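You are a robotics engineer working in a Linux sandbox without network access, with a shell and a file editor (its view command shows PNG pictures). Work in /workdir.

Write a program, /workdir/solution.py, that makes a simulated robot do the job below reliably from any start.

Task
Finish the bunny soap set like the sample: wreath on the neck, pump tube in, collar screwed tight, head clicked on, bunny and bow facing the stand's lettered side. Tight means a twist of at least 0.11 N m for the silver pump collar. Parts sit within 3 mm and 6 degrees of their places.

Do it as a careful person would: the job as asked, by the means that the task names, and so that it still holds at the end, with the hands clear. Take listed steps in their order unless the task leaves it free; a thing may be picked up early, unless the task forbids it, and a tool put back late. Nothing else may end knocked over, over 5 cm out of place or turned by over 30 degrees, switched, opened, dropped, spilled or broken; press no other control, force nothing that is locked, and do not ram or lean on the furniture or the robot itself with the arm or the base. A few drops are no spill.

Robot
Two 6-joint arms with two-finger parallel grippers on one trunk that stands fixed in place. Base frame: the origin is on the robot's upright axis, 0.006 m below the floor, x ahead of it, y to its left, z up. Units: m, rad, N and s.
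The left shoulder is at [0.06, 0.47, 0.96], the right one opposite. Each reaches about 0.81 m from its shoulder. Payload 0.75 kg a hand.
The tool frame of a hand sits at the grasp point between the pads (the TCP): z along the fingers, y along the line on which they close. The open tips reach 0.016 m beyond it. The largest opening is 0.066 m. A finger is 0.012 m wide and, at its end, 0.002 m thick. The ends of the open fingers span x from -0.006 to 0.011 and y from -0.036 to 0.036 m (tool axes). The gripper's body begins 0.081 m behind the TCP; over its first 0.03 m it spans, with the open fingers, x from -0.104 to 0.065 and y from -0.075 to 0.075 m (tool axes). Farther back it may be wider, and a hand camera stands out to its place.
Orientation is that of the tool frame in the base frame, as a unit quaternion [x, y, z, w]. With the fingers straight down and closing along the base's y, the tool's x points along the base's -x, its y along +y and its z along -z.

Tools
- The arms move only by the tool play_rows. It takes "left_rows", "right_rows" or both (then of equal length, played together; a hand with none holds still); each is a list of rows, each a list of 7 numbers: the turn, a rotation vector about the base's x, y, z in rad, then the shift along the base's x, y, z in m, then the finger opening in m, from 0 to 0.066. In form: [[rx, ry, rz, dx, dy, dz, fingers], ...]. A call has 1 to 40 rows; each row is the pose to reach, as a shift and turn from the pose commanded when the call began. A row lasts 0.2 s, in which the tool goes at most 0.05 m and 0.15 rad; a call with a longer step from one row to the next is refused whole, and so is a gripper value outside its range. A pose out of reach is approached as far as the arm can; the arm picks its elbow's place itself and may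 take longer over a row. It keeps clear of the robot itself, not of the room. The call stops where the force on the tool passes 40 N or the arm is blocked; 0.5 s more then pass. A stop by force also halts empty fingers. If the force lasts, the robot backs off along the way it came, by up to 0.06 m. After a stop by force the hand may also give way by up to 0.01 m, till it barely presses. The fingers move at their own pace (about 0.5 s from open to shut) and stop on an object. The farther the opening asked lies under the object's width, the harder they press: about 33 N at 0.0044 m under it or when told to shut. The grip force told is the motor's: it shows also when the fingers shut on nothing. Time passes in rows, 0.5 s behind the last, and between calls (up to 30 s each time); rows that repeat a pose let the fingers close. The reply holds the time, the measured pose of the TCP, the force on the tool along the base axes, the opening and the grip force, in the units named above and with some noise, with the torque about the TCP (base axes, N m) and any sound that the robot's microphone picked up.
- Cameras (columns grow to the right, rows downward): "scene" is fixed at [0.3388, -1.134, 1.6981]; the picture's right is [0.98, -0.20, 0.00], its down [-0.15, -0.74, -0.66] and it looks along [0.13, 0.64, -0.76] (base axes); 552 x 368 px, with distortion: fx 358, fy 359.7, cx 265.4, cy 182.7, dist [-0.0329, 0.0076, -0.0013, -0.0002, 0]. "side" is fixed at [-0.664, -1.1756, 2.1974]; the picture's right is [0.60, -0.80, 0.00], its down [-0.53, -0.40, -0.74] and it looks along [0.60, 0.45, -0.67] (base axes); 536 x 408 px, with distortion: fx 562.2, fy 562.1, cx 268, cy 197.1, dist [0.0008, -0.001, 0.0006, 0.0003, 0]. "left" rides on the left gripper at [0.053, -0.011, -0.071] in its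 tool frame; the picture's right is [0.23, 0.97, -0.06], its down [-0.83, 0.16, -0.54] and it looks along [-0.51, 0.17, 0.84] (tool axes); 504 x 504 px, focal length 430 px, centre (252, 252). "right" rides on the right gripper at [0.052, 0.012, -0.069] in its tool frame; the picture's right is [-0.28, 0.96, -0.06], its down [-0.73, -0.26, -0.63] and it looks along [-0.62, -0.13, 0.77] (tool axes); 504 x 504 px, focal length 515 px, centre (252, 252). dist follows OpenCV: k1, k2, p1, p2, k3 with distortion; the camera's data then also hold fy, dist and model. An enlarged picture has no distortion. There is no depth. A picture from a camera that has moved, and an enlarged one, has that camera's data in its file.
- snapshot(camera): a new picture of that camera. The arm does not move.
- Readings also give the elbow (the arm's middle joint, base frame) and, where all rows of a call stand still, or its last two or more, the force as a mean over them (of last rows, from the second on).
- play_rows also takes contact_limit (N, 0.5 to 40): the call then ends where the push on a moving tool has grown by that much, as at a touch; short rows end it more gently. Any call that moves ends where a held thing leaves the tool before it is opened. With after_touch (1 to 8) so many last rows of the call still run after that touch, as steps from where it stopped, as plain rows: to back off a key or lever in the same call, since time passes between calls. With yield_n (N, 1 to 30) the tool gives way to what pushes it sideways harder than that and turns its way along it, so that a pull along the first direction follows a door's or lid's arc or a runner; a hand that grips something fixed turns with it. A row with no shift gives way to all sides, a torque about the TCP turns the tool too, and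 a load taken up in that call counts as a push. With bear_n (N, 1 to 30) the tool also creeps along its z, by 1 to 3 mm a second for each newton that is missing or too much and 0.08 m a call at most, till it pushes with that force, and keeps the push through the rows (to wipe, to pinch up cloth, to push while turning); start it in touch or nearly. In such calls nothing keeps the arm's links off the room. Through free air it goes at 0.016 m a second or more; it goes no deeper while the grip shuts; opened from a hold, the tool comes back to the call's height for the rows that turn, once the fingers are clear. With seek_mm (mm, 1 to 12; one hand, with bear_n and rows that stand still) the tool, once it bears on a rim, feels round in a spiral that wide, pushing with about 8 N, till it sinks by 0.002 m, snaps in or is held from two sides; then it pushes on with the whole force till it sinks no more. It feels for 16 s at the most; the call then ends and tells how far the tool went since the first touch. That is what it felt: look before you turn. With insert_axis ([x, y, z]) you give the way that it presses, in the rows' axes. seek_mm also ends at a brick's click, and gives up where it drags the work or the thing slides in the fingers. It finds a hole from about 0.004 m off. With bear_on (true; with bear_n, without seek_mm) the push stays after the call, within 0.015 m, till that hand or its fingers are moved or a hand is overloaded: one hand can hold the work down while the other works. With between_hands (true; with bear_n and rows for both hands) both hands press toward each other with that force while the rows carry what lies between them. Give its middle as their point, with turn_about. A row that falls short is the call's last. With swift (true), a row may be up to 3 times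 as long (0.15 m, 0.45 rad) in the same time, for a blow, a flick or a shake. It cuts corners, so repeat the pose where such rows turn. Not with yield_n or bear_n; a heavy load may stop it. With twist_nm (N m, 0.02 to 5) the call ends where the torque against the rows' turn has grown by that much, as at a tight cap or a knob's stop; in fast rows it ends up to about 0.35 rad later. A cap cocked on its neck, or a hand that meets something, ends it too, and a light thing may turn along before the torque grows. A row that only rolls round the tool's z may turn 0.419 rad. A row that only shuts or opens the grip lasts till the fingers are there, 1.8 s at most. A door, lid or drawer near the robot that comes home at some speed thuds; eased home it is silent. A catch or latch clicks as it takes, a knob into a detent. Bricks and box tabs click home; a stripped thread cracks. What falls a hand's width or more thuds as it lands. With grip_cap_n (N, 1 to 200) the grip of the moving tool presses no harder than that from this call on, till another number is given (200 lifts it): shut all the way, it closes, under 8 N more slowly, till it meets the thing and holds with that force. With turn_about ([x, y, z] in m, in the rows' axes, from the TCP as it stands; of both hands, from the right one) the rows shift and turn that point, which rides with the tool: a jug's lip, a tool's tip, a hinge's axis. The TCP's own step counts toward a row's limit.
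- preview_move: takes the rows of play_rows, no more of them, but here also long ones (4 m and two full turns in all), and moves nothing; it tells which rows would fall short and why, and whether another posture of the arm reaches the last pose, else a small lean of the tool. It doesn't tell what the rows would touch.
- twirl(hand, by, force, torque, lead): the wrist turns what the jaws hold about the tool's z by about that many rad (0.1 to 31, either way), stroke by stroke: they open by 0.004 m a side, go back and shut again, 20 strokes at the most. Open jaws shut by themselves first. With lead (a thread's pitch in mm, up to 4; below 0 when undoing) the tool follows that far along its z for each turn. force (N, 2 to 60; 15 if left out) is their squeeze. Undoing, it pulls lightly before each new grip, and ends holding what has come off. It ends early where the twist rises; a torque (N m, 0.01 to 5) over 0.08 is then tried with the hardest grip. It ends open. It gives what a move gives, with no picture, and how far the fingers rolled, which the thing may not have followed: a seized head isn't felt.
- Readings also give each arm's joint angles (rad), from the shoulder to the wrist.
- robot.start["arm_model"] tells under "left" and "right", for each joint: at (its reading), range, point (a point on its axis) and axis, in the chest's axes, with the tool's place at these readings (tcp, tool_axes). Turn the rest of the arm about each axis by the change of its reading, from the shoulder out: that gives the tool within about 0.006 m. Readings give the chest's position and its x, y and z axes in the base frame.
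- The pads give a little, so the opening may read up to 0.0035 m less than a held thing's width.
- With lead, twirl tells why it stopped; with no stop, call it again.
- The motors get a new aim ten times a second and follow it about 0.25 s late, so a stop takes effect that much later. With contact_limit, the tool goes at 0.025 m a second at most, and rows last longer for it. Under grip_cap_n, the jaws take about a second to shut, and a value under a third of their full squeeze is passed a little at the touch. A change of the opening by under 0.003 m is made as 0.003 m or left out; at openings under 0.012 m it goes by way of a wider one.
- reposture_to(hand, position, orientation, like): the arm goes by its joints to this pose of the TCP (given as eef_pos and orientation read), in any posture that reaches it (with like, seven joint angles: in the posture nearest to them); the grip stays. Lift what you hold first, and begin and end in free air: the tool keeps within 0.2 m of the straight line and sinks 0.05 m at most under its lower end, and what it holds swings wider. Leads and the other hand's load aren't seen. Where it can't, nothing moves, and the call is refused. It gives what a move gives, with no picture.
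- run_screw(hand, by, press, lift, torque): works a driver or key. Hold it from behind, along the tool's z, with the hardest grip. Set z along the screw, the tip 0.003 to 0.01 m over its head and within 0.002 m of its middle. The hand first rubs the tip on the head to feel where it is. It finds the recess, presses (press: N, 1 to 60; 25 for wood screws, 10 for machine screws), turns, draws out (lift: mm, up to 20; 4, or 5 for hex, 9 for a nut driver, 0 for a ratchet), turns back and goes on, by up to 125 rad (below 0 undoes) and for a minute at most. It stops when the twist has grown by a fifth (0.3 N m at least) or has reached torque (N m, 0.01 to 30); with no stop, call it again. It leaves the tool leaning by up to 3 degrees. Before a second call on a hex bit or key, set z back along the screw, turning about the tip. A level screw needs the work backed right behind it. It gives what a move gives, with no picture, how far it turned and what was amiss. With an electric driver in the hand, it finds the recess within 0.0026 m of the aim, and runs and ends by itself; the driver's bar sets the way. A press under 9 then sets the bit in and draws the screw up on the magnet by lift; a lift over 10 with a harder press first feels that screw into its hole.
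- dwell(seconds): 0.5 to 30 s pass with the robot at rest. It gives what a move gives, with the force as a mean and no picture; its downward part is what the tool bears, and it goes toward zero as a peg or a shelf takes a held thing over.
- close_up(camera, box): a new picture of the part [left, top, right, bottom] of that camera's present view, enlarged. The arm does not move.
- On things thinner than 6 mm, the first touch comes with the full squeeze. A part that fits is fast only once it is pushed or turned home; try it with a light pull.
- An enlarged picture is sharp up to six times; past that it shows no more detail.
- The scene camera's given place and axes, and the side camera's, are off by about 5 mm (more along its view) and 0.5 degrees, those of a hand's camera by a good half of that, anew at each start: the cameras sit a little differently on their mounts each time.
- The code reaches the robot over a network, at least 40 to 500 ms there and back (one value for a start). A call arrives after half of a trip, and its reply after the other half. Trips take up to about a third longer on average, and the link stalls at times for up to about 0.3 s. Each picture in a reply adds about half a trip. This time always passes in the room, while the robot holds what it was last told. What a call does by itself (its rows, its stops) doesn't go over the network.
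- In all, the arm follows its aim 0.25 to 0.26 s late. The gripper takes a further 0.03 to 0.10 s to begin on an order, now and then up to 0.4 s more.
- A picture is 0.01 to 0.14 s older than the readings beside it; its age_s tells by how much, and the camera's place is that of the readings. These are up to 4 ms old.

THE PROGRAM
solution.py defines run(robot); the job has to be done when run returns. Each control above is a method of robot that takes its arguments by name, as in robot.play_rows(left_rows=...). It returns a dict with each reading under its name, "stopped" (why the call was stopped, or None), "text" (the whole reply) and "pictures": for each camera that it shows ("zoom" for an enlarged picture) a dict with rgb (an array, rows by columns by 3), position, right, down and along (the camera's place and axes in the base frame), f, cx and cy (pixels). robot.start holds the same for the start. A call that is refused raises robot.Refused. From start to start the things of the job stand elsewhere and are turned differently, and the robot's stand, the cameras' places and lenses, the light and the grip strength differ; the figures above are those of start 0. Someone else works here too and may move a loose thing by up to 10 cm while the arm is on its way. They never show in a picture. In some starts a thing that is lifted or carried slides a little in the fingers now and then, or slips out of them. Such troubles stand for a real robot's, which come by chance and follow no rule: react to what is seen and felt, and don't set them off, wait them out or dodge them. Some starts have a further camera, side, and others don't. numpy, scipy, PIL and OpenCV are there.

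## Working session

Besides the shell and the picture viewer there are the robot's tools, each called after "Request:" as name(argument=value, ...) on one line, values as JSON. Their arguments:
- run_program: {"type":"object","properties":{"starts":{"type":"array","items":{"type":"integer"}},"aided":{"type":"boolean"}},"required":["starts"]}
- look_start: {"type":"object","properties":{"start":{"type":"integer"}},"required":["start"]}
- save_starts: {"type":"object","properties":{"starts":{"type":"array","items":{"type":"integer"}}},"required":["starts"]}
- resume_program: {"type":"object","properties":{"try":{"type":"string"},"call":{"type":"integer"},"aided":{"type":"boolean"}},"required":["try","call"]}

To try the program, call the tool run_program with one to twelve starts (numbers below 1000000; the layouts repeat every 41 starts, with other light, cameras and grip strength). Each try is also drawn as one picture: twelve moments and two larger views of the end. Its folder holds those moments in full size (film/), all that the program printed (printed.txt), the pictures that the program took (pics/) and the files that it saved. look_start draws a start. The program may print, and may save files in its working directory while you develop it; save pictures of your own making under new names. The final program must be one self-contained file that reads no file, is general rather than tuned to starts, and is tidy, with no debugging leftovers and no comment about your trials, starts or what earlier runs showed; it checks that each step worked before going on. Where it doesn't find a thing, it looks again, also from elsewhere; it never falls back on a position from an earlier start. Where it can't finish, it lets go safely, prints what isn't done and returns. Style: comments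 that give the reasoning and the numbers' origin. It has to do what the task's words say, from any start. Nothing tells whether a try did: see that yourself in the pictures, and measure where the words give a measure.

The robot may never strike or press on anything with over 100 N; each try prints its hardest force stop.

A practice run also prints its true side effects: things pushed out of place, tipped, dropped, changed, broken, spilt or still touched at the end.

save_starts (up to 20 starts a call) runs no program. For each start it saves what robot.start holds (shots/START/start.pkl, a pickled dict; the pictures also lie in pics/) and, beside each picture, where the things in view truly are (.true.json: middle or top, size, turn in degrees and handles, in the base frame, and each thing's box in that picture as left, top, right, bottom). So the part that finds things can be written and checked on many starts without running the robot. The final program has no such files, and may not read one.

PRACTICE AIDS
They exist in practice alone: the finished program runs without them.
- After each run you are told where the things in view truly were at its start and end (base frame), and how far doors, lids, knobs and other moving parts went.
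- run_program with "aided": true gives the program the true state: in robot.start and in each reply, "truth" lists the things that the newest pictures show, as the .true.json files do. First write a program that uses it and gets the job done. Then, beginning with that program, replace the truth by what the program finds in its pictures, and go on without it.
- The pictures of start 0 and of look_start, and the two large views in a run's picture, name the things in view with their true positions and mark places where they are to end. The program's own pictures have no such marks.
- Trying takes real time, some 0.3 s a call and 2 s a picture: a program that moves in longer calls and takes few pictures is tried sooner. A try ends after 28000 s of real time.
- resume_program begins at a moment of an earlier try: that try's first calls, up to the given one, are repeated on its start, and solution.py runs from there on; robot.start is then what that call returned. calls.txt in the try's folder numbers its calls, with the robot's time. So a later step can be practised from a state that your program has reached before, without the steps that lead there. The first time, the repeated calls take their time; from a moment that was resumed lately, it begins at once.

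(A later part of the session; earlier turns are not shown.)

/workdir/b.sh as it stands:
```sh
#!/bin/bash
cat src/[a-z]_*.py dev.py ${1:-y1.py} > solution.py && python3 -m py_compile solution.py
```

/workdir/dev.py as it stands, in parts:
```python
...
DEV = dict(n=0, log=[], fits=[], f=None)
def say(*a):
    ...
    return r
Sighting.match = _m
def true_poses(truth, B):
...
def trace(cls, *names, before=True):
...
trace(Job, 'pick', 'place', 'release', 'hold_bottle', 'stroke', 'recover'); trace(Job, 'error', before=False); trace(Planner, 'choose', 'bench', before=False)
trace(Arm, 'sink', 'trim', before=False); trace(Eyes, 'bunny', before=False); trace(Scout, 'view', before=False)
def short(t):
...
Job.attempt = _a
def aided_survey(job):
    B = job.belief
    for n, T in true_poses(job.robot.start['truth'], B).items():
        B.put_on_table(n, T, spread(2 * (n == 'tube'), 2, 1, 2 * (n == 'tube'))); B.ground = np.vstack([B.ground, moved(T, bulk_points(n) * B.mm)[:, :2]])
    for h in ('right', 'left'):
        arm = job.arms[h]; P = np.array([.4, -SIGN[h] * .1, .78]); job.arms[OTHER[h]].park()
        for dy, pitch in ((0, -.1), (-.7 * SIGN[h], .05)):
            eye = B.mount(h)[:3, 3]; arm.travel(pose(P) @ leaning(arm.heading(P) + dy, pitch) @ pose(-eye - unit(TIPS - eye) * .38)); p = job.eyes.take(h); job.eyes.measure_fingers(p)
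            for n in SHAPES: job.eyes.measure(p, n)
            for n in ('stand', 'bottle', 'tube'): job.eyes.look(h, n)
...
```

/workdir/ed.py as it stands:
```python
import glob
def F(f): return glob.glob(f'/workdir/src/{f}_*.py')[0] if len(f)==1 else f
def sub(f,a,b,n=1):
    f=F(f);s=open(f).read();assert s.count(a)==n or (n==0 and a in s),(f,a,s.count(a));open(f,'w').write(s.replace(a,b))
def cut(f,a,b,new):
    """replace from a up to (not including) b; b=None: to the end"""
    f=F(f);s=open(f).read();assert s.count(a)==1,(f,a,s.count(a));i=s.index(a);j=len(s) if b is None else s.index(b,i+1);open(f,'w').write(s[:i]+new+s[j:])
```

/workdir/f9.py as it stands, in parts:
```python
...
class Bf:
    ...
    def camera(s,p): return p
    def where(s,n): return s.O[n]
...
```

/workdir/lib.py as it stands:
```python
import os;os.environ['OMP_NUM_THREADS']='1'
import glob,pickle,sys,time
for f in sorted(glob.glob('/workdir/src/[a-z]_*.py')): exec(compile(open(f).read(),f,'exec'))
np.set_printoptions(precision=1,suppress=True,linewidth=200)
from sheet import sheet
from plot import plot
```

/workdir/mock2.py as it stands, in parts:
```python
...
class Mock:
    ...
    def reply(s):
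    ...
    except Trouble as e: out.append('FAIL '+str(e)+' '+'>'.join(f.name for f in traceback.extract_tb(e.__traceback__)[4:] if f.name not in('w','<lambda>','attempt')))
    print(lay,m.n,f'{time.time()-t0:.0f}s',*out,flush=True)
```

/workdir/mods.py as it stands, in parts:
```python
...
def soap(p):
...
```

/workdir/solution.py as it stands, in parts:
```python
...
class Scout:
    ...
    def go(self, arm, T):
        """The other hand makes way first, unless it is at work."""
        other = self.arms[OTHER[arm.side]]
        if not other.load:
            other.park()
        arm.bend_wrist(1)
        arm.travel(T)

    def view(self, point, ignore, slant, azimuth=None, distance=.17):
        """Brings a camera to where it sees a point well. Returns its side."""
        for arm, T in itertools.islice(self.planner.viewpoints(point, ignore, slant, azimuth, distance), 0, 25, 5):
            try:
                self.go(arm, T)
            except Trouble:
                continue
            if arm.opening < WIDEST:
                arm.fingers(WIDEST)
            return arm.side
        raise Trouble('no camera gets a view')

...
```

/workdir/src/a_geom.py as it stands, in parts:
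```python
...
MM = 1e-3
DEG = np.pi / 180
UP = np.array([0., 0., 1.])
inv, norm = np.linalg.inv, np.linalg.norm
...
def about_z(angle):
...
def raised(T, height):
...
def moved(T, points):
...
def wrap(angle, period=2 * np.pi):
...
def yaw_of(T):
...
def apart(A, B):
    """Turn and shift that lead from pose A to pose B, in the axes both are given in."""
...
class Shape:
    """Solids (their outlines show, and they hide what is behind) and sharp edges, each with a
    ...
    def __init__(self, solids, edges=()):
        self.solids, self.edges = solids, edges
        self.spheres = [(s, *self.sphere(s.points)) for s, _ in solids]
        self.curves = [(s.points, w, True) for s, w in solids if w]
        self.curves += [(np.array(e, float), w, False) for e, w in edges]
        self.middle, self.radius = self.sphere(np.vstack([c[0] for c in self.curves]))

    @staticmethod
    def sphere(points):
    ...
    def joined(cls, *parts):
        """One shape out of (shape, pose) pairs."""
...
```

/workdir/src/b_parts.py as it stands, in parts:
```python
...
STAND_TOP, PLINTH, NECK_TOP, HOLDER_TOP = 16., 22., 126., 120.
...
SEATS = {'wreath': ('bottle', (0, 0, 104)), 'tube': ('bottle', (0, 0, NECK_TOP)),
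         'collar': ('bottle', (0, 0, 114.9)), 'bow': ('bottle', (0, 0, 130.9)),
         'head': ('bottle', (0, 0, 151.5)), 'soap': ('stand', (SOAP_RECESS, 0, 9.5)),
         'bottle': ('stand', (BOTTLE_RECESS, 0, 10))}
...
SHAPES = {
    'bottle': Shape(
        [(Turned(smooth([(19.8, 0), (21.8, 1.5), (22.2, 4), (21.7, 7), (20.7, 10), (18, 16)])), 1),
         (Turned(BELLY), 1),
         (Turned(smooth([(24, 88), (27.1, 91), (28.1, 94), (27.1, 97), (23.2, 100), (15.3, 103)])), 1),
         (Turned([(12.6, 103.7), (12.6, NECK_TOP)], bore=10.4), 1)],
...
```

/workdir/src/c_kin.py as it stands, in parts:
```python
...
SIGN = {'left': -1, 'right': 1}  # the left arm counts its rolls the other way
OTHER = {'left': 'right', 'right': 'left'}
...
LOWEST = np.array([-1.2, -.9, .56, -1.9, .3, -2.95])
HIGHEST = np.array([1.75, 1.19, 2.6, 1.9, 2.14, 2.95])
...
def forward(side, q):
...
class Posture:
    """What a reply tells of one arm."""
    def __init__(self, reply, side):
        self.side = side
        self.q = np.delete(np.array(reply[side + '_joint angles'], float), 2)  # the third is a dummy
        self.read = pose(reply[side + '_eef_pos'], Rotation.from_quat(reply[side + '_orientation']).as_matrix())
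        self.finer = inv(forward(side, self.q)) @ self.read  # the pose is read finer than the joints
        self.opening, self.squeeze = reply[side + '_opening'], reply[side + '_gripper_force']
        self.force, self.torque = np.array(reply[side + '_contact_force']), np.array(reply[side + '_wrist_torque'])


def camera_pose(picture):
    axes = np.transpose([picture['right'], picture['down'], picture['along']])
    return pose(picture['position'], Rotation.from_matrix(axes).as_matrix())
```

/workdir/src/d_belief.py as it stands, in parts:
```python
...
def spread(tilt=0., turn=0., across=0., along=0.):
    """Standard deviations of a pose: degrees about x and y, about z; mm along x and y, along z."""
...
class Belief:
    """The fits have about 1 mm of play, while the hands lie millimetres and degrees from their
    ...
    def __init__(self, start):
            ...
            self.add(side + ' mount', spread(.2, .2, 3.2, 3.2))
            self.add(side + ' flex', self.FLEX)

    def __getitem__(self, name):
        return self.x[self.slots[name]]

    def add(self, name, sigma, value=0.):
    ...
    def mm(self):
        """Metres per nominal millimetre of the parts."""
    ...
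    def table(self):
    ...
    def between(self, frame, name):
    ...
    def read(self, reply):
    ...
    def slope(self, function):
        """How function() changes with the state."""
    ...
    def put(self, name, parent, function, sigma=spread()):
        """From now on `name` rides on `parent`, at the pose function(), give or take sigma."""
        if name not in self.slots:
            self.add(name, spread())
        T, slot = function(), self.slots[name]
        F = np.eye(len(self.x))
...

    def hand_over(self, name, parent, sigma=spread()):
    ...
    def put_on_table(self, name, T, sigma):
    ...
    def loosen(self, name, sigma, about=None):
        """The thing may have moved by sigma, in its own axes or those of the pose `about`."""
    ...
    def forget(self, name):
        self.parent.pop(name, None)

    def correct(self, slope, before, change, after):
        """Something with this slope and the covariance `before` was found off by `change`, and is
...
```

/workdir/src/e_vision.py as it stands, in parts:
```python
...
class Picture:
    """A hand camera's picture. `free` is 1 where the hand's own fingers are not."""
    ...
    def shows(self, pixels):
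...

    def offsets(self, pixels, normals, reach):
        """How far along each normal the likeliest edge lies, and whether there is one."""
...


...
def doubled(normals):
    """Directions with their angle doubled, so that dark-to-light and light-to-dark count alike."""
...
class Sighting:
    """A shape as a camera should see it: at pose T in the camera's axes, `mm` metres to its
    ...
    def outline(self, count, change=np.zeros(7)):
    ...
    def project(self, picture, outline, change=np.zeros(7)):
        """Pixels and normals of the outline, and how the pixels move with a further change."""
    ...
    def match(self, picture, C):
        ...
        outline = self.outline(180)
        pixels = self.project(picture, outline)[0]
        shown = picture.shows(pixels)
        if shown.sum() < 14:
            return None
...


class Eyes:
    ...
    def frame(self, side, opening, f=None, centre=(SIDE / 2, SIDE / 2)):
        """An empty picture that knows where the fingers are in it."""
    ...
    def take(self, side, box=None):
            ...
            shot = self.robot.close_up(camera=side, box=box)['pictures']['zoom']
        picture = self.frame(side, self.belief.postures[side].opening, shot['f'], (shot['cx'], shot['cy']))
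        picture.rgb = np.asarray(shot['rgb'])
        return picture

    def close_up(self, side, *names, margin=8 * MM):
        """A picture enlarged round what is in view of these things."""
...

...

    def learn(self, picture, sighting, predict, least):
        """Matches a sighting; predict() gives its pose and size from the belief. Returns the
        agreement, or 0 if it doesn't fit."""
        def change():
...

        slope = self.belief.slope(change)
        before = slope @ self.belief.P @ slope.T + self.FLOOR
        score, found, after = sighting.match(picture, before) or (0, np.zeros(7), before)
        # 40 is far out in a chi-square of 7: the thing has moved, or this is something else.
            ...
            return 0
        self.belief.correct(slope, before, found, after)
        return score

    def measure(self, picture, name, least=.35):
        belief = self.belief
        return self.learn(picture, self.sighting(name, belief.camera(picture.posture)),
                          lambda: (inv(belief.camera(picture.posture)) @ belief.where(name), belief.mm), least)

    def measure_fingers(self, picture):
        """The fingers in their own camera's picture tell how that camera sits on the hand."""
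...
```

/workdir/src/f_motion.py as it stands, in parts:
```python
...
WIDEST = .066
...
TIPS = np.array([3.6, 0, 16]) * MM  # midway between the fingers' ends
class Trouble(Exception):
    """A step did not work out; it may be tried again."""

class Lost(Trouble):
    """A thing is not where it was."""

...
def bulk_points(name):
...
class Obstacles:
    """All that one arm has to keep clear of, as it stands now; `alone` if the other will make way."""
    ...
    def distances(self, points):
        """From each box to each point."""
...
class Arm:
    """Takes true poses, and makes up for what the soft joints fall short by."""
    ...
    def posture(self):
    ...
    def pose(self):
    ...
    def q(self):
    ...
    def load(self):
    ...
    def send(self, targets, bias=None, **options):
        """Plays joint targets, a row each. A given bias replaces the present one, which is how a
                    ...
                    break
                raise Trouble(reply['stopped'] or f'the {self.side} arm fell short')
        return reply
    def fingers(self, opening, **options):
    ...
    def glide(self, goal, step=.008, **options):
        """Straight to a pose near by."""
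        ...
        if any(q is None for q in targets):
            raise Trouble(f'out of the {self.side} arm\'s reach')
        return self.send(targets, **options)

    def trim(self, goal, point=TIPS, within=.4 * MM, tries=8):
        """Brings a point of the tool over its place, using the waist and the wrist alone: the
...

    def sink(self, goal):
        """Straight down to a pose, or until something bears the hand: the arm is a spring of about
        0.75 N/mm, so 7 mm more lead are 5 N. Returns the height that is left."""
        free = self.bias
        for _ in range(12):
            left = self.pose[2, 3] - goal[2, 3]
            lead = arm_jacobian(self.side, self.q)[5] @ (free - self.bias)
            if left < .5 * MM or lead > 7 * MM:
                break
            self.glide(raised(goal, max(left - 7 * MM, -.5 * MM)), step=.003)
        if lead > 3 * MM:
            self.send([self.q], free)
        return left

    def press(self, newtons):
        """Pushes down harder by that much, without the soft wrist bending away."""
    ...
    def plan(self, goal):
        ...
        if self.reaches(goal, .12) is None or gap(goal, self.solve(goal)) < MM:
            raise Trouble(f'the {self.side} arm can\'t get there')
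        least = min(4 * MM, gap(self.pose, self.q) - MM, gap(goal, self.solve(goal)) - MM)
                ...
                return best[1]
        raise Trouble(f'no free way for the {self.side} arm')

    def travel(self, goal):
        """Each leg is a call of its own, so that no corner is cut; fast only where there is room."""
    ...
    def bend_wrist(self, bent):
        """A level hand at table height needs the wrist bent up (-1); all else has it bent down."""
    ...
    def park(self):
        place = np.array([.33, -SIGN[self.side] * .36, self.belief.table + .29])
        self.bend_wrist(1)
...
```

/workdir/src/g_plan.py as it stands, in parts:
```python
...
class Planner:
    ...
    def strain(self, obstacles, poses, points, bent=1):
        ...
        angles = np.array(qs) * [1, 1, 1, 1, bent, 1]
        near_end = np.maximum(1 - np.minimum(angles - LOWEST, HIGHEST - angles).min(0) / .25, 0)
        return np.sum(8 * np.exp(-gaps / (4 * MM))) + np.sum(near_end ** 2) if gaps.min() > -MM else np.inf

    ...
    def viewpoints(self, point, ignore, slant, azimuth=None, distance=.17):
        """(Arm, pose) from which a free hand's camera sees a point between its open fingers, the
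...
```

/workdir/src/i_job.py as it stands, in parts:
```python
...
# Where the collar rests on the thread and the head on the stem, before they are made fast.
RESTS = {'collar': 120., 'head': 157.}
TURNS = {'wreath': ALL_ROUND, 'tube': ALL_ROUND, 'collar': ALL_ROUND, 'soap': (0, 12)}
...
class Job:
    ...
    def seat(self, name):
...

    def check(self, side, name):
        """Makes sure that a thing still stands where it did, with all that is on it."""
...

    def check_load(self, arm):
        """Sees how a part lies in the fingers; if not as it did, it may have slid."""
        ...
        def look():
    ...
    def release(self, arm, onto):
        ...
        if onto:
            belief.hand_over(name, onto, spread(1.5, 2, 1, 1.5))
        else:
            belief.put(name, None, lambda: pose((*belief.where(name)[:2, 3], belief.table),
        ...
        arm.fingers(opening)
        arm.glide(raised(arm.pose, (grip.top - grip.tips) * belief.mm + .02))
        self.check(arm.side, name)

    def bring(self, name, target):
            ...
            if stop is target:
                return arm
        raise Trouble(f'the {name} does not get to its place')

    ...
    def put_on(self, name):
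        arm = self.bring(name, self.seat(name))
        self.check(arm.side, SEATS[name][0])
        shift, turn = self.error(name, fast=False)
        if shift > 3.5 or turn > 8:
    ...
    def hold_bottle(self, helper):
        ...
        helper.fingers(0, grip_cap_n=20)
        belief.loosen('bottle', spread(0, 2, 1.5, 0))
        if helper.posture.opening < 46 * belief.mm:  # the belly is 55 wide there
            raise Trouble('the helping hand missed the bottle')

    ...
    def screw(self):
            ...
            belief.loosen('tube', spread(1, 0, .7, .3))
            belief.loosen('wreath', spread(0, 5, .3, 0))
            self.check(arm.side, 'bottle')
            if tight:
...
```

```bash
cd /workdir && cat > t2.py <<'E'
from jl import *
for run in ('runs/024_start1','runs/010_start13','runs/021_start13'):
    L=pickle.load(open(run+'/log.pkl','rb'));P={};M={};d=[]
    for n,(nm,k,r) in enumerate(L['log']):
        if 'left_eef_pos' in r: P={h:Posture(r,h) for h in SIGN}
        elif k['camera'] in P:
            h=k['camera'];T=inv(P[h].read)@camera_pose(list(r['pictures'].values())[0]);M.setdefault(h,T);d.append(norm(apart(M[h],T)[3:])*1e3)
    print(run,np.percentile(d,[50,90,100]))
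    for h in SIGN:
        rows=[]
        for a,b in zip(*(lambda S:(S,S[1:]))([(k,Posture(r,h)) for nm,k,r in L['log'] if h+'_rows' in k])):
            w=np.array(b[0][h+'_rows'][-1][:6]);rows.append(np.r_[norm(w[3:])+.1*norm(w[:3]),w,apart(a[1].read,b[1].read)]*1e3)
        R=np.array(rows)
        for lo,hi in((0,.01),(.01,1),(1,2.5),(2.5,12)):
            m=(R[:,0]>=lo)&(R[:,0]<hi)
            if m.sum()>2: print(' ',h,lo,hi,m.sum(),'rms err',np.sqrt(np.mean((R[m,7:]-R[m,1:7])**2,0)))
E
python3 t2.py; grep "trim" runs/024_start1/dev.txt | awk '{printf "%s:%s ",$1,$NF}'
```

```text
runs/024_start1 [0.4 0.6 1.7]
  left 0 0.01 20 rms err [2.1 2.2 1.8 0.3 0.4 0.6]
  left 0.01 1 7 rms err [1.2 2.2 1.1 0.6 0.6 0.4]
  left 1 2.5 43 rms err [3.9 3.4 4.4 0.7 0.7 1.2]
  left 2.5 12 76 rms err [5.8 6.1 6.1 1.1 1.  3.1]
  right 0 0.01 6 rms err [4.8 6.1 3.7 0.9 0.8 0.4]
  right 1 2.5 4 rms err [3.8 5.4 2.9 0.7 0.5 0.6]
  right 2.5 12 13 rms err [5.8 6.4 3.4 1.5 1.5 2.7]
runs/010_start13 [0.4 0.6 0.7]
  left 0 0.01 8 rms err [2.3 2.1 2.8 0.4 0.4 1.4]
  left 1 2.5 13 rms err [4.  3.3 2.2 0.7 0.9 0.5]
  left 2.5 12 24 rms err [5.7 5.9 3.6 1.1 0.8 3.2]
  right 2.5 12 3 rms err [10.4 11.1  2.8  2.3  1.1  5. ]
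runs/021_start13 [0.3 0.6 0.7]
  left 0 0.01 6 rms err [1.  3.  0.6 0.6 0.2 0.8]
  left 1 2.5 6 rms err [2.5 3.4 2.8 0.6 0.4 0.4]
  left 2.5 12 11 rms err [5.2 4.4 3.7 0.9 0.9 1.7]
  right 0 0.01 3 rms err [2.3 1.7 2.6 0.3 0.5 0.5]
  right 1 2.5 3 rms err [3.6 2.5 3.5 0.6 0.8 0.3]
  right 2.5 12 9 rms err [6.4 3.9 4.5 1.1 1.3 2.8]
42:True 58:True 82:True 100:True 109:True 131:True 144:True 162:True 176:True 190:False 229:True 253:False 306:True 321:True 328:True 350:True 
```

```bash
cd /workdir && cat > t2.py <<'E'
from jl import *
np.set_printoptions(precision=2)
for run in ('runs/024_start1','runs/010_start13'):
    L=pickle.load(open(run+'/log.pkl','rb'));P={};d=[];B=Belief(L['start'])
    for n,(nm,k,r) in enumerate(L['log']):
        if 'left_eef_pos' in r: P={h:Posture(r,h) for h in SIGN};c=0
        elif k['camera']=='left':
            h=k['camera'];c+=1;d.append(np.r_[n+1,c,apart(P[h].read,camera_pose(list(r['pictures'].values())[0])@inv(B.mounts[h]))*1e3])
    d=np.array(d);print(d[:,2:].mean(0),d[:,2:].std(0));print(d[np.argsort(-norm(d[:,5:],axis=1))[:4]])
    if run[-1]=='1':
        print(d[(d[:,0]>174)&(d[:,0]<183)]);print([(len(k.get('left_rows',[])),r.get('time')) for nm,k,r in L['log'][178:190]])
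E
python3 t2.py
```

```text
[ 0.17  0.18  0.13 -0.02  0.04 -0.03] [1.35 1.48 1.21 0.19 0.14 0.33]
[[320.     1.     2.27  -0.04  -0.25   0.04   0.39  -1.54]
 [321.     2.     2.38   0.01  -0.34   0.04   0.4   -1.54]
 [ 99.     1.    -0.56  -1.57   4.79  -0.64  -0.07   0.22]
 [100.     2.    -0.61  -1.66   4.83  -0.64  -0.08  -0.18]]
[[175.     1.    -0.88   0.25   0.85   0.14   0.13  -0.02]
 [176.     2.    -0.88   0.25   0.85   0.14   0.13  -0.02]
 [181.     1.    -1.16  -0.37  -0.68  -0.     0.29   0.19]
 [182.     2.    -1.16  -0.37  -0.68  -0.     0.29   0.19]]
[(3, 251.9), (2, 253.1), (0, None), (0, None), (1, 255.2), (1, 256.1), (1, 257.1), (1, 258.0), (1, 259.0), (1, 259.9), (1, 260.9), (1, 261.8)]
[ 0.06  0.44 -1.   -0.06  0.1   0.05] [0.39 1.16 0.9  0.13 0.14 0.21]
[[71.    1.    0.04  0.5  -1.31 -0.06  0.25 -0.46]
 [63.    1.   -0.3   0.63  0.51  0.31 -0.04  0.35]
 [28.    1.   -0.44  0.6  -0.46 -0.18  0.23 -0.24]
 [35.    1.    0.37  1.06 -0.83  0.05 -0.17  0.32]]
```

```bash
cd /workdir && python3 - <<'E'
from ed import *
cut('f','    def sink(self','    def press(','''    def sink(self, goal):
        """Straight down to a pose, or until something bears the hand with 5 N more than the joints'
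        friction does. Returns the height that is left."""
        free, friction = self.bias, np.clip(self.posture.force[2], 2, 5)
        for _ in range(12):
            left, push = self.pose[2, 3] - goal[2, 3], self.posture.force[2] - friction
            if left < .7 * MM or push > 5:
                break
            self.glide(raised(goal, max(left - 7 * MM, 0)), step=.003)
        if push > 3:
            self.send([self.q], free)
        return left

''')
sub('f','within=.4 * MM, tries=8','within=.5 * MM, tries=6')
sub('g',"near_end = np.maximum(1 - np.minimum(angles - LOWEST, HIGHEST - angles).min(0) / .25, 0)","""near_end = np.maximum(1 - np.minimum(angles - LOWEST, HIGHEST - angles).min(0) / .25, 0)
        near_end[2] += max(1.05 - angles[:, 2].min(), 0) * 2  # a nearly straight elbow moves in jerks""")
sub('c','''        self.read = pose(reply[side + '_eef_pos'], Rotation.from_quat(reply[side + '_orientation']).as_matrix())
        self.finer = inv(forward(side, self.q)) @ self.read  # the pose is read finer than the joints
''','''        self.update(pose(reply[side + '_eef_pos'], Rotation.from_quat(reply[side + '_orientation']).as_matrix()))
''')
sub('c','''_wrist_torque'])
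''','''_wrist_torque'])

    def update(self, read):
        self.read = read
        self.finer = inv(forward(self.side, self.q)) @ read  # the pose is read finer than the joints
''')
sub('e','''        picture = self.frame(side, self.belief.postures[side].opening, shot['f'], (shot['cx'], shot['cy']))
''','''        posture = self.belief.postures[side]
        posture.update(camera_pose(shot) @ inv(self.belief.mounts[side]))  # the arm settles after its reply
        picture = self.frame(side, posture.opening, shot['f'], (shot['cx'], shot['cy']))
''')
cut('i','    def check(self','    def check_load','''    def check(self, side, name, shift=.7):
        """Makes sure that a thing still stands where it did, give or take `shift` mm. Returns what
        was seen of it and of all that is on it."""
        family = self.belief.family(name)
        self.belief.loosen(name, spread(0, 1, shift, 0))
        for rider in family[1:]:
            self.belief.loosen(rider, spread(.2, 1, .25, .1))
        seen = self.eyes.look(side, *family)
        if not seen:
            raise Lost(name)
        return seen

''')
sub('i','''            belief.hand_over(name, onto, spread(1.5, 2, 1, 1.5))
''','''            belief.loosen(onto, spread(0, 1, 1.5, 0))  # it gives way as a part goes in
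            belief.hand_over(name, onto, spread(1.5, 2, 1, 1.5))
''')
sub('i','''belief.mm + .02))
        self.check(arm.side, name)
''','''belief.mm + .025))
        if name not in self.check(arm.side, onto or name):
            raise Lost(name)
''')
sub('i','''        arm = self.bring(name, self.seat(name))
        self.check(arm.side, SEATS[name][0])
''','''        self.bring(name, self.seat(name))
''')
sub('i',"                return arm\n","                return\n")
sub('i',"RESTS = {'collar': 120.,","RESTS = {'collar': 119.3,")
sub('i','''        belief.loosen('bottle', spread(0, 2, 1.5, 0))
        self.check(arm.side, 'bottle')
        if not tight''','''        self.check(arm.side, 'bottle', 1.5)
        if not tight''')
sub('i','''spread(0, 5, .3, 0))
            self.check(arm.side, 'bottle')''','''spread(0, 5, .3, 0))
            self.check(arm.side, 'bottle', 1.5)''')
sub('dev.py',"trace(Arm, 'sink', 'trim', before=False); ","""trace(Arm, 'sink', before=False)
_trim, _glide, _sink = Arm.trim, Arm.glide, Arm.sink
def lat(s, goal): return norm(apart(s.pose @ pose(DEV['pt']), goal @ pose(DEV['pt']))[3:5]) * 1e3
def _t(s, goal, point=TIPS, *a):
    DEV['pt'] = point; n = DEV['n']; e = lat(s, goal); r = _trim(s, goal, point, *a); say(f'trim {e:.1f} {DEV["n"] - n} {lat(s, goal):.1f} q3 {s.q[2]:.2f}'); return r
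def _g(s, goal, *a, **k):
    r = _glide(s, goal, *a, **k)
    if k.get('step') == .003: say(f'step {lat(s, goal):.1f} {(s.pose[2, 3] - goal[2, 3]) * 1e3:.1f}')
    return r
Arm.trim, Arm.glide = _t, _g
""")
E
./b.sh; cat > s.sh <<'E'
#!/bin/bash
# s.sh run: short summary
r=$1; echo "== $r $(tail -1 $r/dev.txt | cut -c1-16)"; grep "error\|recover\|FAILED\|heard\|reach, \|stopped" $r/dev.txt | grep -v "torque grew" | cut -c1-200 | awk '/error/{gsub(/[()]/,"");printf "%s:%s %.1f/%.0f ",$1,$4,$(NF-1),$NF;next}{print}'; echo; grep -B${2:-0} "Traceback" $r/dev.txt | cut -c1-120 | head -${2:-0}
E
chmod +x s.sh
```

```text
(no output)
```

Request:
run_program(starts=[0,4,14], aided=true)

```text
start 0: the program ran to its end; ended at 559 s after 435 calls; force stops 0; side effects: none; picture: runs/025_start0/film.png
truly, at the start (base frame, m): marble soap stand middle [0.512, 0.01, 0.773], turned -104.0 degrees; small bunny bottle middle [0.54, 0.134, 0.824], turned 108.0 degrees; paper rose wreath middle [0.468, 0.151, 0.771], turned -148.0 degrees; white pump tube middle [0.507, 0.276, 0.842], turned 143.0 degrees; purple satin bow middle [0.383, -0.092, 0.771], turned -163.0 degrees; oval guest soap middle [0.418, -0.035, 0.775], turned 36.0 degrees; silver pump collar middle [0.402, 0.157, 0.773], turned -159.0 degrees; silver pump head middle [0.346, -0.249, 0.774], turned 128.0 degrees; tall pump holder middle [0.507, 0.276, 0.821], turned -107.0 degrees; sample soap set middle [0.464, -0.21, 0.859], turned -97.0 degrees; sealed sequin box middle [0.632, 0.303, 0.781], turned -96.0 degrees; black plastic tray middle [0.632, 0.303, 0.771], turned -96.0 degrees; scalloped paper plate middle [0.704, 0.127, 0.811], turned -70.0 degrees; paint bottle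 cap middle [0.733, 0.408, 0.999], turned -12.0 degrees; paint bottle middle [0.733, 0.408, 0.954], turned -12.0 degrees; glitter jar lid middle [0.602, 0.531, 0.874], turned -45.0 degrees
truly, at the end (base frame, m): marble soap stand middle [0.512, 0.01, 0.773], turned -104.0 degrees; small bunny bottle middle [0.387, 0.081, 0.824], turned 30.0 degrees; paper rose wreath middle [0.387, 0.08, 0.868], turned 122.0 degrees; white pump tube middle [0.387, 0.08, 0.847], turned 106.0 degrees; oval guest soap middle [0.406, 0.022, 0.775], turned 34.0 degrees; silver pump collar middle [0.387, 0.081, 0.88], turned 39.0 degrees; silver pump head middle [0.399, 0.087, 0.916], turned 30.0 degrees; sample soap set middle [0.464, -0.21, 0.859], turned -97.0 degrees; flat paintbrush middle [0.647, -0.218, 0.769], turned 27.0 degrees; tall pump holder middle [0.506, 0.276, 0.821], turned -108.0 degrees; scalloped paper plate middle [0.704, 0.127, 0.811], turned -70.0 degrees; wrapped napkin pack middle [0.735, 0.137, 0.812], turned -69.0 degrees; glitter jar lid middle [0.602, 0.531, 0.874], turned -45.0 degrees; glitter jar middle [0.602, 0.531, 0.821], turned -45.0 degrees; sealed sequin box middle [0.632, 0.303, 0.781], turned -96.0 degrees; black plastic tray middle [0.632, 0.303, 0.771], turned -96.0 degrees
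soap on the stand: the soap is not to be seen where it should be
recover(trouble)
    ~~~~~~~~~~~~^^^^^^^^^
  File "solution.py", line 1831, in w
    r = _f(s, *a, **k)
  File "solution.py", line 1740, in recover
    raise trouble
  File "solution.py", line 1761, in attempt
    step()
    ~~~~^^
  File "solution.py", line 1753, in <lambda>
    ('soap on the stand', lambda: self.put_on('soap')),
                                  ~~~~~~~~~~~^^^^^^^^
  File "solution.py", line 1593, in put_on
    self.bring(name, self.seat(name))
    ~~~~~~~~~~^^^^^^^^^^^^^^^^^^^^^^^
  File "solution.py", line 1578, in bring
    self.pick(arm, name, move)
    ~~~~~~~~~^^^^^^^^^^^^^^^^^
  File "solution.py", line 1831, in w
    r = _f(s, *a, **k)
  File "solution.py", line 1513, in pick
    self.check(arm.side, name)
    ~~~~~~~~~~^^^^^^^^^^^^^^^^
  File "solution.py", line 1479, in check
    raise Lost(name)
<run_path>.Lost: the soap is not to be seen where it should be

start 4: the program ran to its end; ended at 31 s after 33 calls; force stops 0; side effects: none; picture: runs/025_start4/film.png
truly, at the start (base frame, m): marble soap stand middle [0.507, 0.114, 0.766], turned -21.0 degrees; small bunny bottle middle [0.367, 0.227, 0.824], turned -58.0 degrees; paper rose wreath middle [0.285, 0.253, 0.763], turned -26.0 degrees; white pump tube middle [0.361, 0.394, 0.843], turned -2.0 degrees; purple satin bow middle [0.357, 0.023, 0.764], turned -58.0 degrees; oval guest soap middle [0.35, -0.057, 0.768], turned 8.0 degrees; silver pump collar middle [0.316, 0.182, 0.766], turned -88.0 degrees; silver pump head middle [0.341, 0.112, 0.767], turned -85.0 degrees; sample soap set middle [0.442, -0.094, 0.864], turned -87.0 degrees; tall pump holder middle [0.361, 0.394, 0.821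], turned -94.0 degrees; sealed sequin box middle [0.515, 0.45, 0.774], turned -124.0 degrees; black plastic tray middle [0.515, 0.45, 0.763], turned -124.0 degrees; glitter jar lid middle [0.39, 0.628, 0.869], turned -116.0 degrees; scalloped paper plate middle [0.612, 0.291, 0.805], turned -61.0 degrees; paint bottle cap middle [0.579, 0.631, 0.991], turned -12.0 degrees; wrapped napkin pack middle [0.638, 0.303, 0.804], turned -60.0 degrees
truly, at the end (base frame, m): marble soap stand middle [0.507, 0.114, 0.766], turned -21.0 degrees; small bunny bottle middle [0.367, 0.227, 0.824], turned -58.0 degrees; paper rose wreath middle [0.342, 0.299, 0.763], turned -19.0 degrees; white pump tube middle [0.361, 0.394, 0.843], turned -2.0 degrees; purple satin bow middle [0.357, 0.023, 0.764], turned -58.0 degrees; oval guest soap middle [0.35, -0.057, 0.768], turned 8.0 degrees; silver pump collar middle [0.316, 0.182, 0.766], turned -88.0 degrees; silver pump head middle [0.341, 0.112, 0.767], turned -85.0 degrees; tall pump holder middle [0.361, 0.394, 0.821], turned -94.0 degrees; sealed sequin box middle [0.515, 0.45, 0.774], turned -124.0 degrees; black plastic tray middle [0.515, 0.45, 0.763], turned -124.0 degrees; scalloped paper plate middle [0.612, 0.291, 0.805], turned -61.0 degrees; wrapped napkin pack middle [0.638, 0.303, 0.804], turned -60.0 degrees; sample soap set middle [0.442, -0.094, 0.864], turned -87.0 degrees; glitter jar middle [0.39, 0.628, 0.815], turned -116.0 degrees; glitter jar lid middle [0.39, 0.628, 0.869], turned -116.0 degrees
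wreath on the neck: the wreath is not to be seen where it should be
trouble)
    ~~~~~~~~~~~~^^^^^^^^^
  File "solution.py", line 1831, in w
    r = _f(s, *a, **k)
  File "solution.py", line 1740, in recover
    raise trouble
  File "solution.py", line 1761, in attempt
    step()
    ~~~~^^
  File "solution.py", line 1744, in <lambda>
    ('wreath on the neck', lambda: self.put_on('wreath')),
                                   ~~~~~~~~~~~^^^^^^^^^^
  File "solution.py", line 1593, in put_on
    self.bring(name, self.seat(name))
    ~~~~~~~~~~^^^^^^^^^^^^^^^^^^^^^^^
  File "solution.py", line 1578, in bring
    self.pick(arm, name, move)
    ~~~~~~~~~^^^^^^^^^^^^^^^^^
  File "solution.py", line 1831, in w
    r = _f(s, *a, **k)
  File "solution.py", line 1513, in pick
    self.check(arm.side, name)
    ~~~~~~~~~~^^^^^^^^^^^^^^^^
  File "solution.py", line 1479, in check
    raise Lost(name)
<run_path>.Lost: the wreath is not to be seen where it should be

start 14: the program ran to its end; ended at 607 s after 435 calls; force stops 0; side effects: none; picture: runs/025_start14/film.png
truly, at the start (base frame, m): marble soap stand middle [0.418, -0.055, 0.761], turned -157.0 degrees; small bunny bottle middle [0.355, 0.23, 0.82], turned -104.0 degrees; paper rose wreath middle [0.359, 0.148, 0.758], turned -80.0 degrees; white pump tube middle [0.456, 0.119, 0.84], turned -165.0 degrees; purple satin bow middle [0.349, 0.06, 0.759], turned 28.0 degrees; oval guest soap middle [0.296, 0.015, 0.763], turned 66.0 degrees; silver pump collar middle [0.299, -0.127, 0.761], turned 4.0 degrees; silver pump head middle [0.279, -0.19, 0.762], turned 19.0 degrees; tall pump holder middle [0.456, 0.119, 0.817], turned -94.0 degrees; sample soap set middle [0.386, -0.223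, 0.861], turned -98.0 degrees; sealed sequin box middle [0.501, 0.286, 0.768], turned -117.0 degrees; black plastic tray middle [0.501, 0.286, 0.758], turned -117.0 degrees; scalloped paper plate middle [0.62, 0.106, 0.801], turned -71.0 degrees; wrapped napkin pack middle [0.647, 0.113, 0.798], turned -70.0 degrees; glitter jar lid middle [0.481, 0.451, 0.864], turned -133.0 degrees; marble paperweight middle [0.68, 0.145, 0.776], turned -95.0 degrees
truly, at the end (base frame, m): marble soap stand middle [0.418, -0.055, 0.761], turned -157.0 degrees; small bunny bottle middle [0.311, 0.03, 0.82], turned -92.0 degrees; paper rose wreath middle [0.311, 0.03, 0.87], turned 163.0 degrees; white pump tube middle [0.311, 0.03, 0.847], turned 119.0 degrees; purple satin bow middle [0.307, 0.03, 0.9], turned -94.0 degrees; oval guest soap middle [0.386, -0.068, 0.773], turned -156.0 degrees; silver pump collar middle [0.311, 0.03, 0.885], turned 38.0 degrees; silver pump head middle [0.31, 0.014, 0.926], turned -93.0 degrees; tall pump holder middle [0.456, 0.119, 0.817], turned -94.0 degrees; sample soap set middle [0.386, -0.223, 0.861], turned -98.0 degrees; scalloped paper plate middle [0.62, 0.106, 0.801], turned -71.0 degrees; sealed sequin box middle [0.501, 0.286, 0.768], turned -117.0 degrees; black plastic tray middle [0.501, 0.286, 0.758], turned -117.0 degrees; wrapped napkin pack middle [0.647, 0.113, 0.798], turned -70.0 degrees; gel pen cap middle [0.678, 0.059, 0.758], turned 88.0 degrees; marble paperweight middle [0.68, 0.145, 0.776], turned -95.0 degrees
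bottle on the stand: the bottle is not to be seen where it should be
s, *a, **k)
  File "solution.py", line 1740, in recover
    raise trouble
  File "solution.py", line 1761, in attempt
    step()
    ~~~~^^
  File "solution.py", line 1754, in <lambda>
    ('bottle on the stand', lambda: self.put_on('bottle')),
                                    ~~~~~~~~~~~^^^^^^^^^^
  File "solution.py", line 1593, in put_on
    self.bring(name, self.seat(name))
    ~~~~~~~~~~^^^^^^^^^^^^^^^^^^^^^^^
  File "solution.py", line 1579, in bring
    self.place(arm, name, stop, move.turn)
    ~~~~~~~~~~^^^^^^^^^^^^^^^^^^^^^^^^^^^^
  File "solution.py", line 1831, in w
    r = _f(s, *a, **k)
  File "solution.py", line 1555, in place
    self.release(arm, onto)
    ~~~~~~~~~~~~^^^^^^^^^^^
  File "solution.py", line 1831, in w
    r = _f(s, *a, **k)
  File "solution.py", line 1571, in release
    raise Lost(name)
<run_path>.Lost: the bottle is not to be seen where it should be
```

```bash
cd /workdir; for r in runs/025*; do ./s.sh $r 10; done
```

```text
== runs/025_start0 435 wall 768.121
62:wreath 1.1/1 137:tube 0.7/0 172:collar 1.5/0 241:collar 0.5/0 337:bow 0.5/1 409:head 1.1/2 425 ! l [390.2  82.3 938.8] F 2 -2 16 T -0.01 o 5.6 0  {'heard': 'snap'}
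429:head 1.8/2 435 > recover (the soap is not to be seen where it should be)
    self.recover(trouble)
  File "solution.py", line 1740, in recover

429 CHECKPOINT soap_on_the_st
429 < choose (soap stand None) = (right/h0/p24/t180/c4.3 stand)
429 > pick (right soap right/h0/p24/t180/c4.3)
430 . l [ 325.   359.6 1054.9] F -4 2 -3 T -0.01 o 66.0 0  
431 . l [ 331.6  363.  1056. ] F -4 1 -3 T 0.0 o 66.0 0  
432 . r [413.9 -42.5 825.7] F -5 -6 2 T -0.06 o 27.6 0  
433 . r [420.  -43.6 827.3] F -1 0 -4 T 0.04 o 27.6 0  
434 . r [420.3 -43.2 827.7] F -1 -2 -4 T 0.03 o 39.7 0  
435 fit soap 0.01 chi 0 0.1d 0.2mm
435 > recover (the soap is not to be seen where it should be)
== runs/025_start14 435 wall 796.854
68:wreath 0.8/0 117:tube 1.6/0 154:collar 2.5/0 233:collar 0.4/0 286:bow 0.5/0 354:head 0.6/1 370 ! l [354.2 230.  951.5] F 2 -1 20 T 0.0 o 5.9 0  {'heard': 'snap'}
374:head 0.3/1 407:soap 2.0/1 435 > recover (the bottle is not to be seen where it should be)
    self.recover(trouble)
  File "solution.py", line 1740, in recover

432 < sink ([310.4  27.8 938. ]) = 0.0004932
432 < sink ([310.4  27.8 938. ]) = 0.0004932
432 > release (left None)
433 . l [311.7  28.4 937.3] F 2 -5 2 T 0.0 o 31.1 0  
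434 . l [311.5  27.  973.8] F 1 0 -4 T 0.01 o 31.1 0  
435 fit wreath 0.32 chi 0 1.8d 0.8mm
435 fit bow 0.63 chi 1 2.5d 0.9mm
435 fit collar 0.63 chi 3 0.1d 0.7mm
435 fit head 0.73 chi 2 0.7d 0.4mm
435 > recover (the bottle is not to be seen where it should be)
== runs/025_start4 33 wall 29.70749
33 > recover (the wreath is not to be seen where it should be)
    self.recover(trouble)
  File "solution.py", line 1740, in recover

27 fit stand 0.74 chi 0 0.1d 0.1mm
28 fit bottle 0.86 chi 1 0.3d 0.2mm
29 CHECKPOINT wreath_on_the_
29 < choose (wreath bottle None) = (left/h45/p12/t60/c2.9 bottle)
29 > pick (left wreath left/h45/p12/t60/c2.9)
30 . l [283.2 267.6 818.7] F 0 -1 3 T 0.07 o 66.0 0  
31 . l [285.3 265.1 816.8] F -3 4 0 T -0.07 o 66.0 0  
32 . l [285.3 265.1 816.8] F -2 4 1 T -0.06 o 66.0 0  
33 fit wreath 0.01 chi 0 0.2d 2.3mm
33 > recover (the wreath is not to be seen where it should be)
```

```bash
cd /workdir
cat > src/h_scout.py <<'E'


# ----------------------------------------------------------------------------------------------
# Finding things
# ----------------------------------------------------------------------------------------------

# In the order of the search (what is found hides and excludes its look-alikes): the mm to a pixel
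# at which a thing is sought, and the yaws to try, so close that its rim stays within a pixel.
SEARCH = {'sample': (2.8, np.arange(0, 360, 6)), 'stand': (2.5, np.arange(0, 360, 5)), 'bottle': (2, [0]),
          'holder': (2, np.arange(0, 90, 7.5)), 'tube': (1.2, [0]), 'wreath': (1.2, np.arange(0, 40, 5)),
          'soap': (1.7, np.arange(0, 180, 15)), 'bow': (1.2, np.arange(0, 360, 10)), 'collar': (1.2, [0]),
          'head': (1.2, np.arange(0, 360, 7.5))}
WORK_AREA = np.mgrid[.22:.61:.06, -.42:.49:.06].reshape(2, -1).T  # tiles of table that the arms reach
# What to look at (x, y), how far from straight down and toward which azimuth. The first four views
# cover the work area; the others look behind the tall things.
STATIONS = [((.4, -.22), 25, 0), ((.4, -.04), 25, 10), ((.4, .1), 25, -10), ((.4, .28), 25, 0),
            ((.46, .18), 15, -90), ((.36, .05), 30, -80), ((.46, -.12), 15, 90), ((.42, .08), 35, 80),
            ((.32, -.2), 10, 0), ((.32, .28), 10, 0), ((.42, .3), 15, 90), ((.42, -.3), 15, -90)]
SURE = .55  # chance edges give an agreement of up to about 0.45


class Scout:
    """Moves the hand cameras about and finds things on the table."""

    def __init__(self, belief, eyes, arms, planner):
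        self.belief, self.eyes, self.arms, self.planner = belief, eyes, arms, planner
        self.missing = dict.fromkeys(SEARCH)  # with the place where each was last

    def go(self, arm, T):
        """The other hand makes way first, unless it is at work."""
        other = self.arms[OTHER[arm.side]]
        if not other.load:
            other.park()
        arm.bend_wrist(1)
        arm.travel(T)

    def view(self, point, ignore, slant, azimuth=None, distance=.17):
        """Brings a camera to where it sees a point well. Returns its side."""
        for arm, T in itertools.islice(self.planner.viewpoints(point, ignore, slant, azimuth, distance), 0, 25, 5):
            try:
                self.go(arm, T)
            except NoWay:
                continue
            if arm.opening < WIDEST:
                arm.fingers(WIDEST)
            return arm.side
        raise NoWay('no camera gets a view')

    def scan(self, picture, name):
        """Lays a thing's outline on every place of the table in view: (agreement, pose) of the best
        place for each tile and yaw."""
        belief, (step, yaws) = self.belief, SEARCH[name]
        shape = Shape.joined(*[(SHAPES[part], pose(T[:3, 3] / belief.mm, T[:3, :3]))
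                               for part in belief.family(name) for T in [belief.between(name, part)]])
        to_camera = inv(belief.camera(picture.posture))
        obstacles = Obstacles(belief, 'left', belief.family(name))
        offsets = np.mgrid[-30:30:step, -30:30:step, :1].reshape(3, -1).T * MM
        found = []
        for x, y in WORK_AREA:
            middle = np.array([x, y, belief.table + (name == 'tube') * HOLDER_TOP * belief.mm])
            places = middle + offsets
            if name == 'tube':
                places = places[norm((places - belief.where('holder')[:3, 3])[:, :2], axis=1) < .05]
            else:
                places = places[obstacles.distances(places + UP * .002).min(0) > .005]
            places = places[picture.shows(picture.pixels(moved(to_camera, places + UP * shape.top / 2 * belief.mm)))]
            if not len(places):
                continue
            reduced = picture.reduced(moved(to_camera, middle)[2] / picture.f / (step * MM))
            for yaw in yaws:
                sighting = Sighting(shape, to_camera @ pose(middle, UP * yaw * DEG), belief.mm)
                points, tangents, weights = sighting.outline(200 if name in ('sample', 'tube') else 90)
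                above = points[:, 2] >= 0
                normals = sighting.project(reduced, (points[above], tangents[above]))[1]
                spread_out = (np.float32(moved(sighting.T, points[above] * belief.mm))
                              + np.float32((places - middle) @ to_camera[:3, :3].T)[:, None])
                scores = reduced.agreements(spread_out, normals, weights[above])
                found.append((scores.max(), pose(places[scores.argmax()], UP * yaw * DEG)))
        return found

    def seek(self, name, pictures, scans):
        """Tries the best places of a scan in earnest. True if the thing is at one of them."""
        belief = self.belief
        sigma = spread(3, 5, 100, 3) if name == 'tube' else spread(0, 5, 100, 0)  # the tube may lean

        def fit(T, picture, trial=True):
            belief.put_on_table(name, T, sigma)
            return self.eyes.measure(picture, name, SURE, trial)

        trials = [(fit(T, picture), T, picture) for picture in scans
                  for _, T in sorted(self.scan(picture, name), key=lambda found: -found[0])[:5]]
        score, T, best = max(trials, key=lambda trial: trial[0], default=(0, None, None))
        if not score:
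            belief.forget(name)
            return False
        if name == 'stand':  # only its recesses tell one end from the other
            T = max(T, T @ about_z(np.pi), key=lambda S: fit(S, best))
        fit(T, best, trial=False)
        for picture in pictures:
            if picture is not best:
                self.eyes.measure(picture, name, SURE)
        belief.ground = np.vstack([belief.ground, moved(belief.where(name), bulk_points(name) * belief.mm)[:, :2]])
        return True

    def lose(self, name):
        self.missing[name] = self.belief.where(name)[:2, 3]
        self.belief.forget(name)

    def find(self):
        """Looks from one place after another, first where they were last, till all things are found."""
        belief, pictures, fresh = self.belief, [], []
        stations = [(place, 15, None) for place in self.missing.values() if place is not None] + STATIONS
        for place, slant, azimuth in stations:
            if not self.missing:
                break
            try:
                side = self.view(np.r_[place, belief.table], list(SEARCH), slant * DEG, azimuth and azimuth * DEG, .42)
            except NoWay:
                continue
            picture = self.eyes.mosaic(side)
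            self.eyes.measure_fingers(picture)
            for name in SEARCH:
                if name not in self.missing:
                    self.eyes.measure(picture, name, SURE)
            pictures.append(picture)
            fresh.append(picture)
            if len(pictures) >= 4 or 'sample' not in self.missing:
                for name in SEARCH:
                    if name in self.missing and self.seek(name, pictures, fresh):
                        del self.missing[name]
                fresh = []
        if self.missing:
            raise Trouble('not found: ' + ', '.join(self.missing))
E
python3 - <<'E'
from ed import *
sub('a','''        self.middle, self.radius = self.sphere(np.vstack([c[0] for c in self.curves]))
''','''        points = np.vstack([points for points, _, _ in self.curves])
        (self.middle, self.radius), self.top = self.sphere(points), points[:, 2].max()
''')
sub('d','''        self.parent.pop(name, None)
''','''        """What has not been found is kept behind the robot, where it is in nobody's way or view."""
        self.put(name, None, lambda: pose((-2, 0, 2)))
''')
sub('d','''            self.add(side + ' flex', self.FLEX)
''','''            self.add(side + ' flex', self.FLEX)
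        for name in SHAPES:
            self.add(name, spread())
            self.forget(name)
''')
sub('d','''        if name not in self.slots:
            self.add(name, spread())
''','')
sub('e','''    def offsets(self''','''    def agreements(self, points, normals, weights):
        """The same for many copies of an outline, given in the camera's axes."""
        pixels = points[..., :2] * (np.float32(self.f) / points[..., 2:]) + np.float32(self.centre - .5)
        found = cv2.remap(self.edges, pixels, None, cv2.INTER_LINEAR).reshape(len(points), -1)
        return found @ np.float32(doubled(normals) * weights[:, None]).ravel() / weights.sum()

    def offsets(self''')
sub('e','''    def close_up(self''','''    def mosaic(self, side):
        """The whole view at twice the resolution, from four enlarged quarters."""
        half = self.SIDE // 2
        rows = [[self.take(side, [x, y, x + half, y + half]) for x in (0, half)] for y in (0, half)]
        rgb = np.vstack([np.hstack([quarter.rgb for quarter in row]) for row in rows])
        free = np.block([[quarter.free for quarter in row] for row in rows])
        return Picture(rgb, rows[0][0].f, rows[0][0].centre, rows[0][0].posture, free)

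    def close_up(self''')
sub('e','def learn(self, picture, sighting, predict, least):','def learn(self, picture, sighting, predict, least, trial=False):')
sub('e','''or 0 if it doesn't fit."""''','''or 0 if it doesn't fit. A trial leaves the belief as it is."""''')
sub('e','''        before = slope @ self.belief.P @ slope.T + self.FLOOR
''','''        stale = picture.posture is not self.belief.postures[picture.posture.side]  # its flex is forgotten
        before = slope @ self.belief.P @ slope.T + self.FLOOR + stale * np.diag(np.r_[spread(0, 0, .6, .6), 0] ** 2)
''')
sub('e','''        self.belief.correct(slope, before, found, after)
''','''        if not trial:
            self.belief.correct(slope, before, found, after)
''')
sub('e','def measure(self, picture, name, least=.35):','def measure(self, picture, name, least=.35, trial=False):')
sub('e','belief.mm), least)','belief.mm), least, trial)')
sub('e','''        pixels = self.project(picture, outline)[0]
        shown = picture.shows(pixels)
        if shown.sum() < 14:''','''        pixels = self.project(picture, outline)[0]
        shown = picture.shows(pixels)
        if shown.sum() < 14 or self.T[2, 3] < 0:''')
sub('f','''class Lost(''','''class NoWay(Trouble):
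    """The arms can't do that as things stand; nothing has moved."""


class Lost(''')
sub('f',"raise Trouble(f'the {self.side} arm can","raise NoWay(f'the {self.side} arm can")
sub('f',"raise Trouble(f'no free","raise NoWay(f'no free")
sub('f',"raise Trouble(f'out of the","raise NoWay(f'out of the")
sub('g',"raise Trouble(","raise NoWay(",2)
sub('f',"self.belief.table + .29])","self.belief.table + (.38 if self.load else .29)])")
sub('i',"        if name not in self.check(arm.side, onto or name):","        if not set(belief.family(name)) & set(self.check(arm.side, onto or name)):")
sub('dev.py',"def aided_survey(job):\n","def aided_survey(job):\n    job.scout.missing = {}\n")
E
cat > t3.py <<'E'
# detector on the start pictures (native resolution), arm errors unknown
from lib import *
from lay import T as TR
exec(open('dev.py').read().replace("Sighting.match = _m",""));say=lambda *a:None
SURE=.3
for lay in map(int,sys.argv[1:]):
    class R:
        start=pickle.load(open(f'shots/{lay}/start.pkl','rb'))
        def snapshot(s,**k): return s.start
    job=Job(R());B=job.belief;P=[job.eyes.take(h) for h in SIGN];out=[];t0=time.time();sc=[]
    for p in P: job.eyes.measure_fingers(p)
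    om=job.eyes.measure
    def m(p,n,l,trial=False):
        r=om(p,n,l,trial);sc.append((r,B.where(n)));return r
    job.eyes.measure=m
    for n in SEARCH:
        sc.clear();x,PP=B.x.copy(),B.P.copy();ok=job.scout.seek(n,[],P);O=true_poses(TR[lay].values(),B)[n];good=lambda T:norm((T-O)[:2,3])<.045
        a=max([s for s,T in sc if good(T)],default=0);b=max([s for s,T in sc if not good(T)],default=0);dy=wrap(yaw_of(B.where(n))-yaw_of(O))/DEG
        out.append(f'{n[:3]} {a:.2f}/{b:.2f}'.replace('0.','.')+(f'Y{dy:.0f}' if a>b and n in('sample','stand','bow','head') and abs(dy)>12 else ''))
        if max(b,.5)>=a: B.x,B.P=x,PP;B.forget(n)
    print(lay,f'{time.time()-t0:.0f}s',*out,flush=True)
E
(python3 t3.py 0 1 2 3 4 & python3 t3.py 5 6 7 8 9; wait) 2>&1 | sort -n | tail -20
```

```text
0 93s sam .61/.00 sta .83/.00 bot .72/.00 hol .72/.00 tub .62/.58 wre .68/.00 soa .84/.00 bow .71/.00 col .73/.74 hea .73/.64
1 90s sam .67/.00 sta .00/.00 bot .82/.00 hol .82/.55 tub .64/.00 wre .00/.00 soa .91/1.05 bow .00/.00 col .77/.00 hea .71/.00
2 66s sam .64/.00 sta .00/.00 bot .00/.00 hol .77/.58 tub .71/.00 wre .00/.00 soa .00/.67 bow .00/.74 col .75/.75 hea .00/.76
3 83s sam .64/.00 sta .92/.00 bot .71/.00 hol .80/.00 tub .70/.00 wre .00/.00 soa .92/.00 bow .00/.77 col .77/.76 hea .69/.00
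4 74s sam .70/.00 sta .00/.60 bot .00/.00 hol .90/.00 tub .69/.00 wre .00/.00 soa .87/.71 bow .82/.85 col .00/.92 hea .00/.00
5 69s sam .63/.00 sta .81/.56 bot .79/.00 hol .73/.00 tub .65/.00 wre .00/.00 soa .00/.73 bow .70/.00 col .00/.92 hea .82/.00Y-20
6 88s sam .68/.00 sta .69/.59 bot .89/.64 hol .70/.00 tub .56/.00 wre .74/.00 soa .92/.76 bow .67/.00 col .72/.81 hea .71/.77
7 94s sam .71/.71 sta .00/.59 bot .74/.00 hol .00/.00 tub .00/.00 wre .79/.00 soa .00/.00 bow .69/.00 col .71/.00 hea .79/.00
8 74s sam .64/.00 sta .82/.00 bot .00/.00 hol .73/.00 tub .68/.00 wre .70/.00 soa .84/.78 bow .80/.61 col .00/.00 hea .72/.00
9 72s sam .86/.00 sta .82/.00 bot .62/.00 hol .00/.00 tub .00/.00 wre .72/.00 soa .86/.83 bow .00/.00 col .67/.00 hea .00/.00
```

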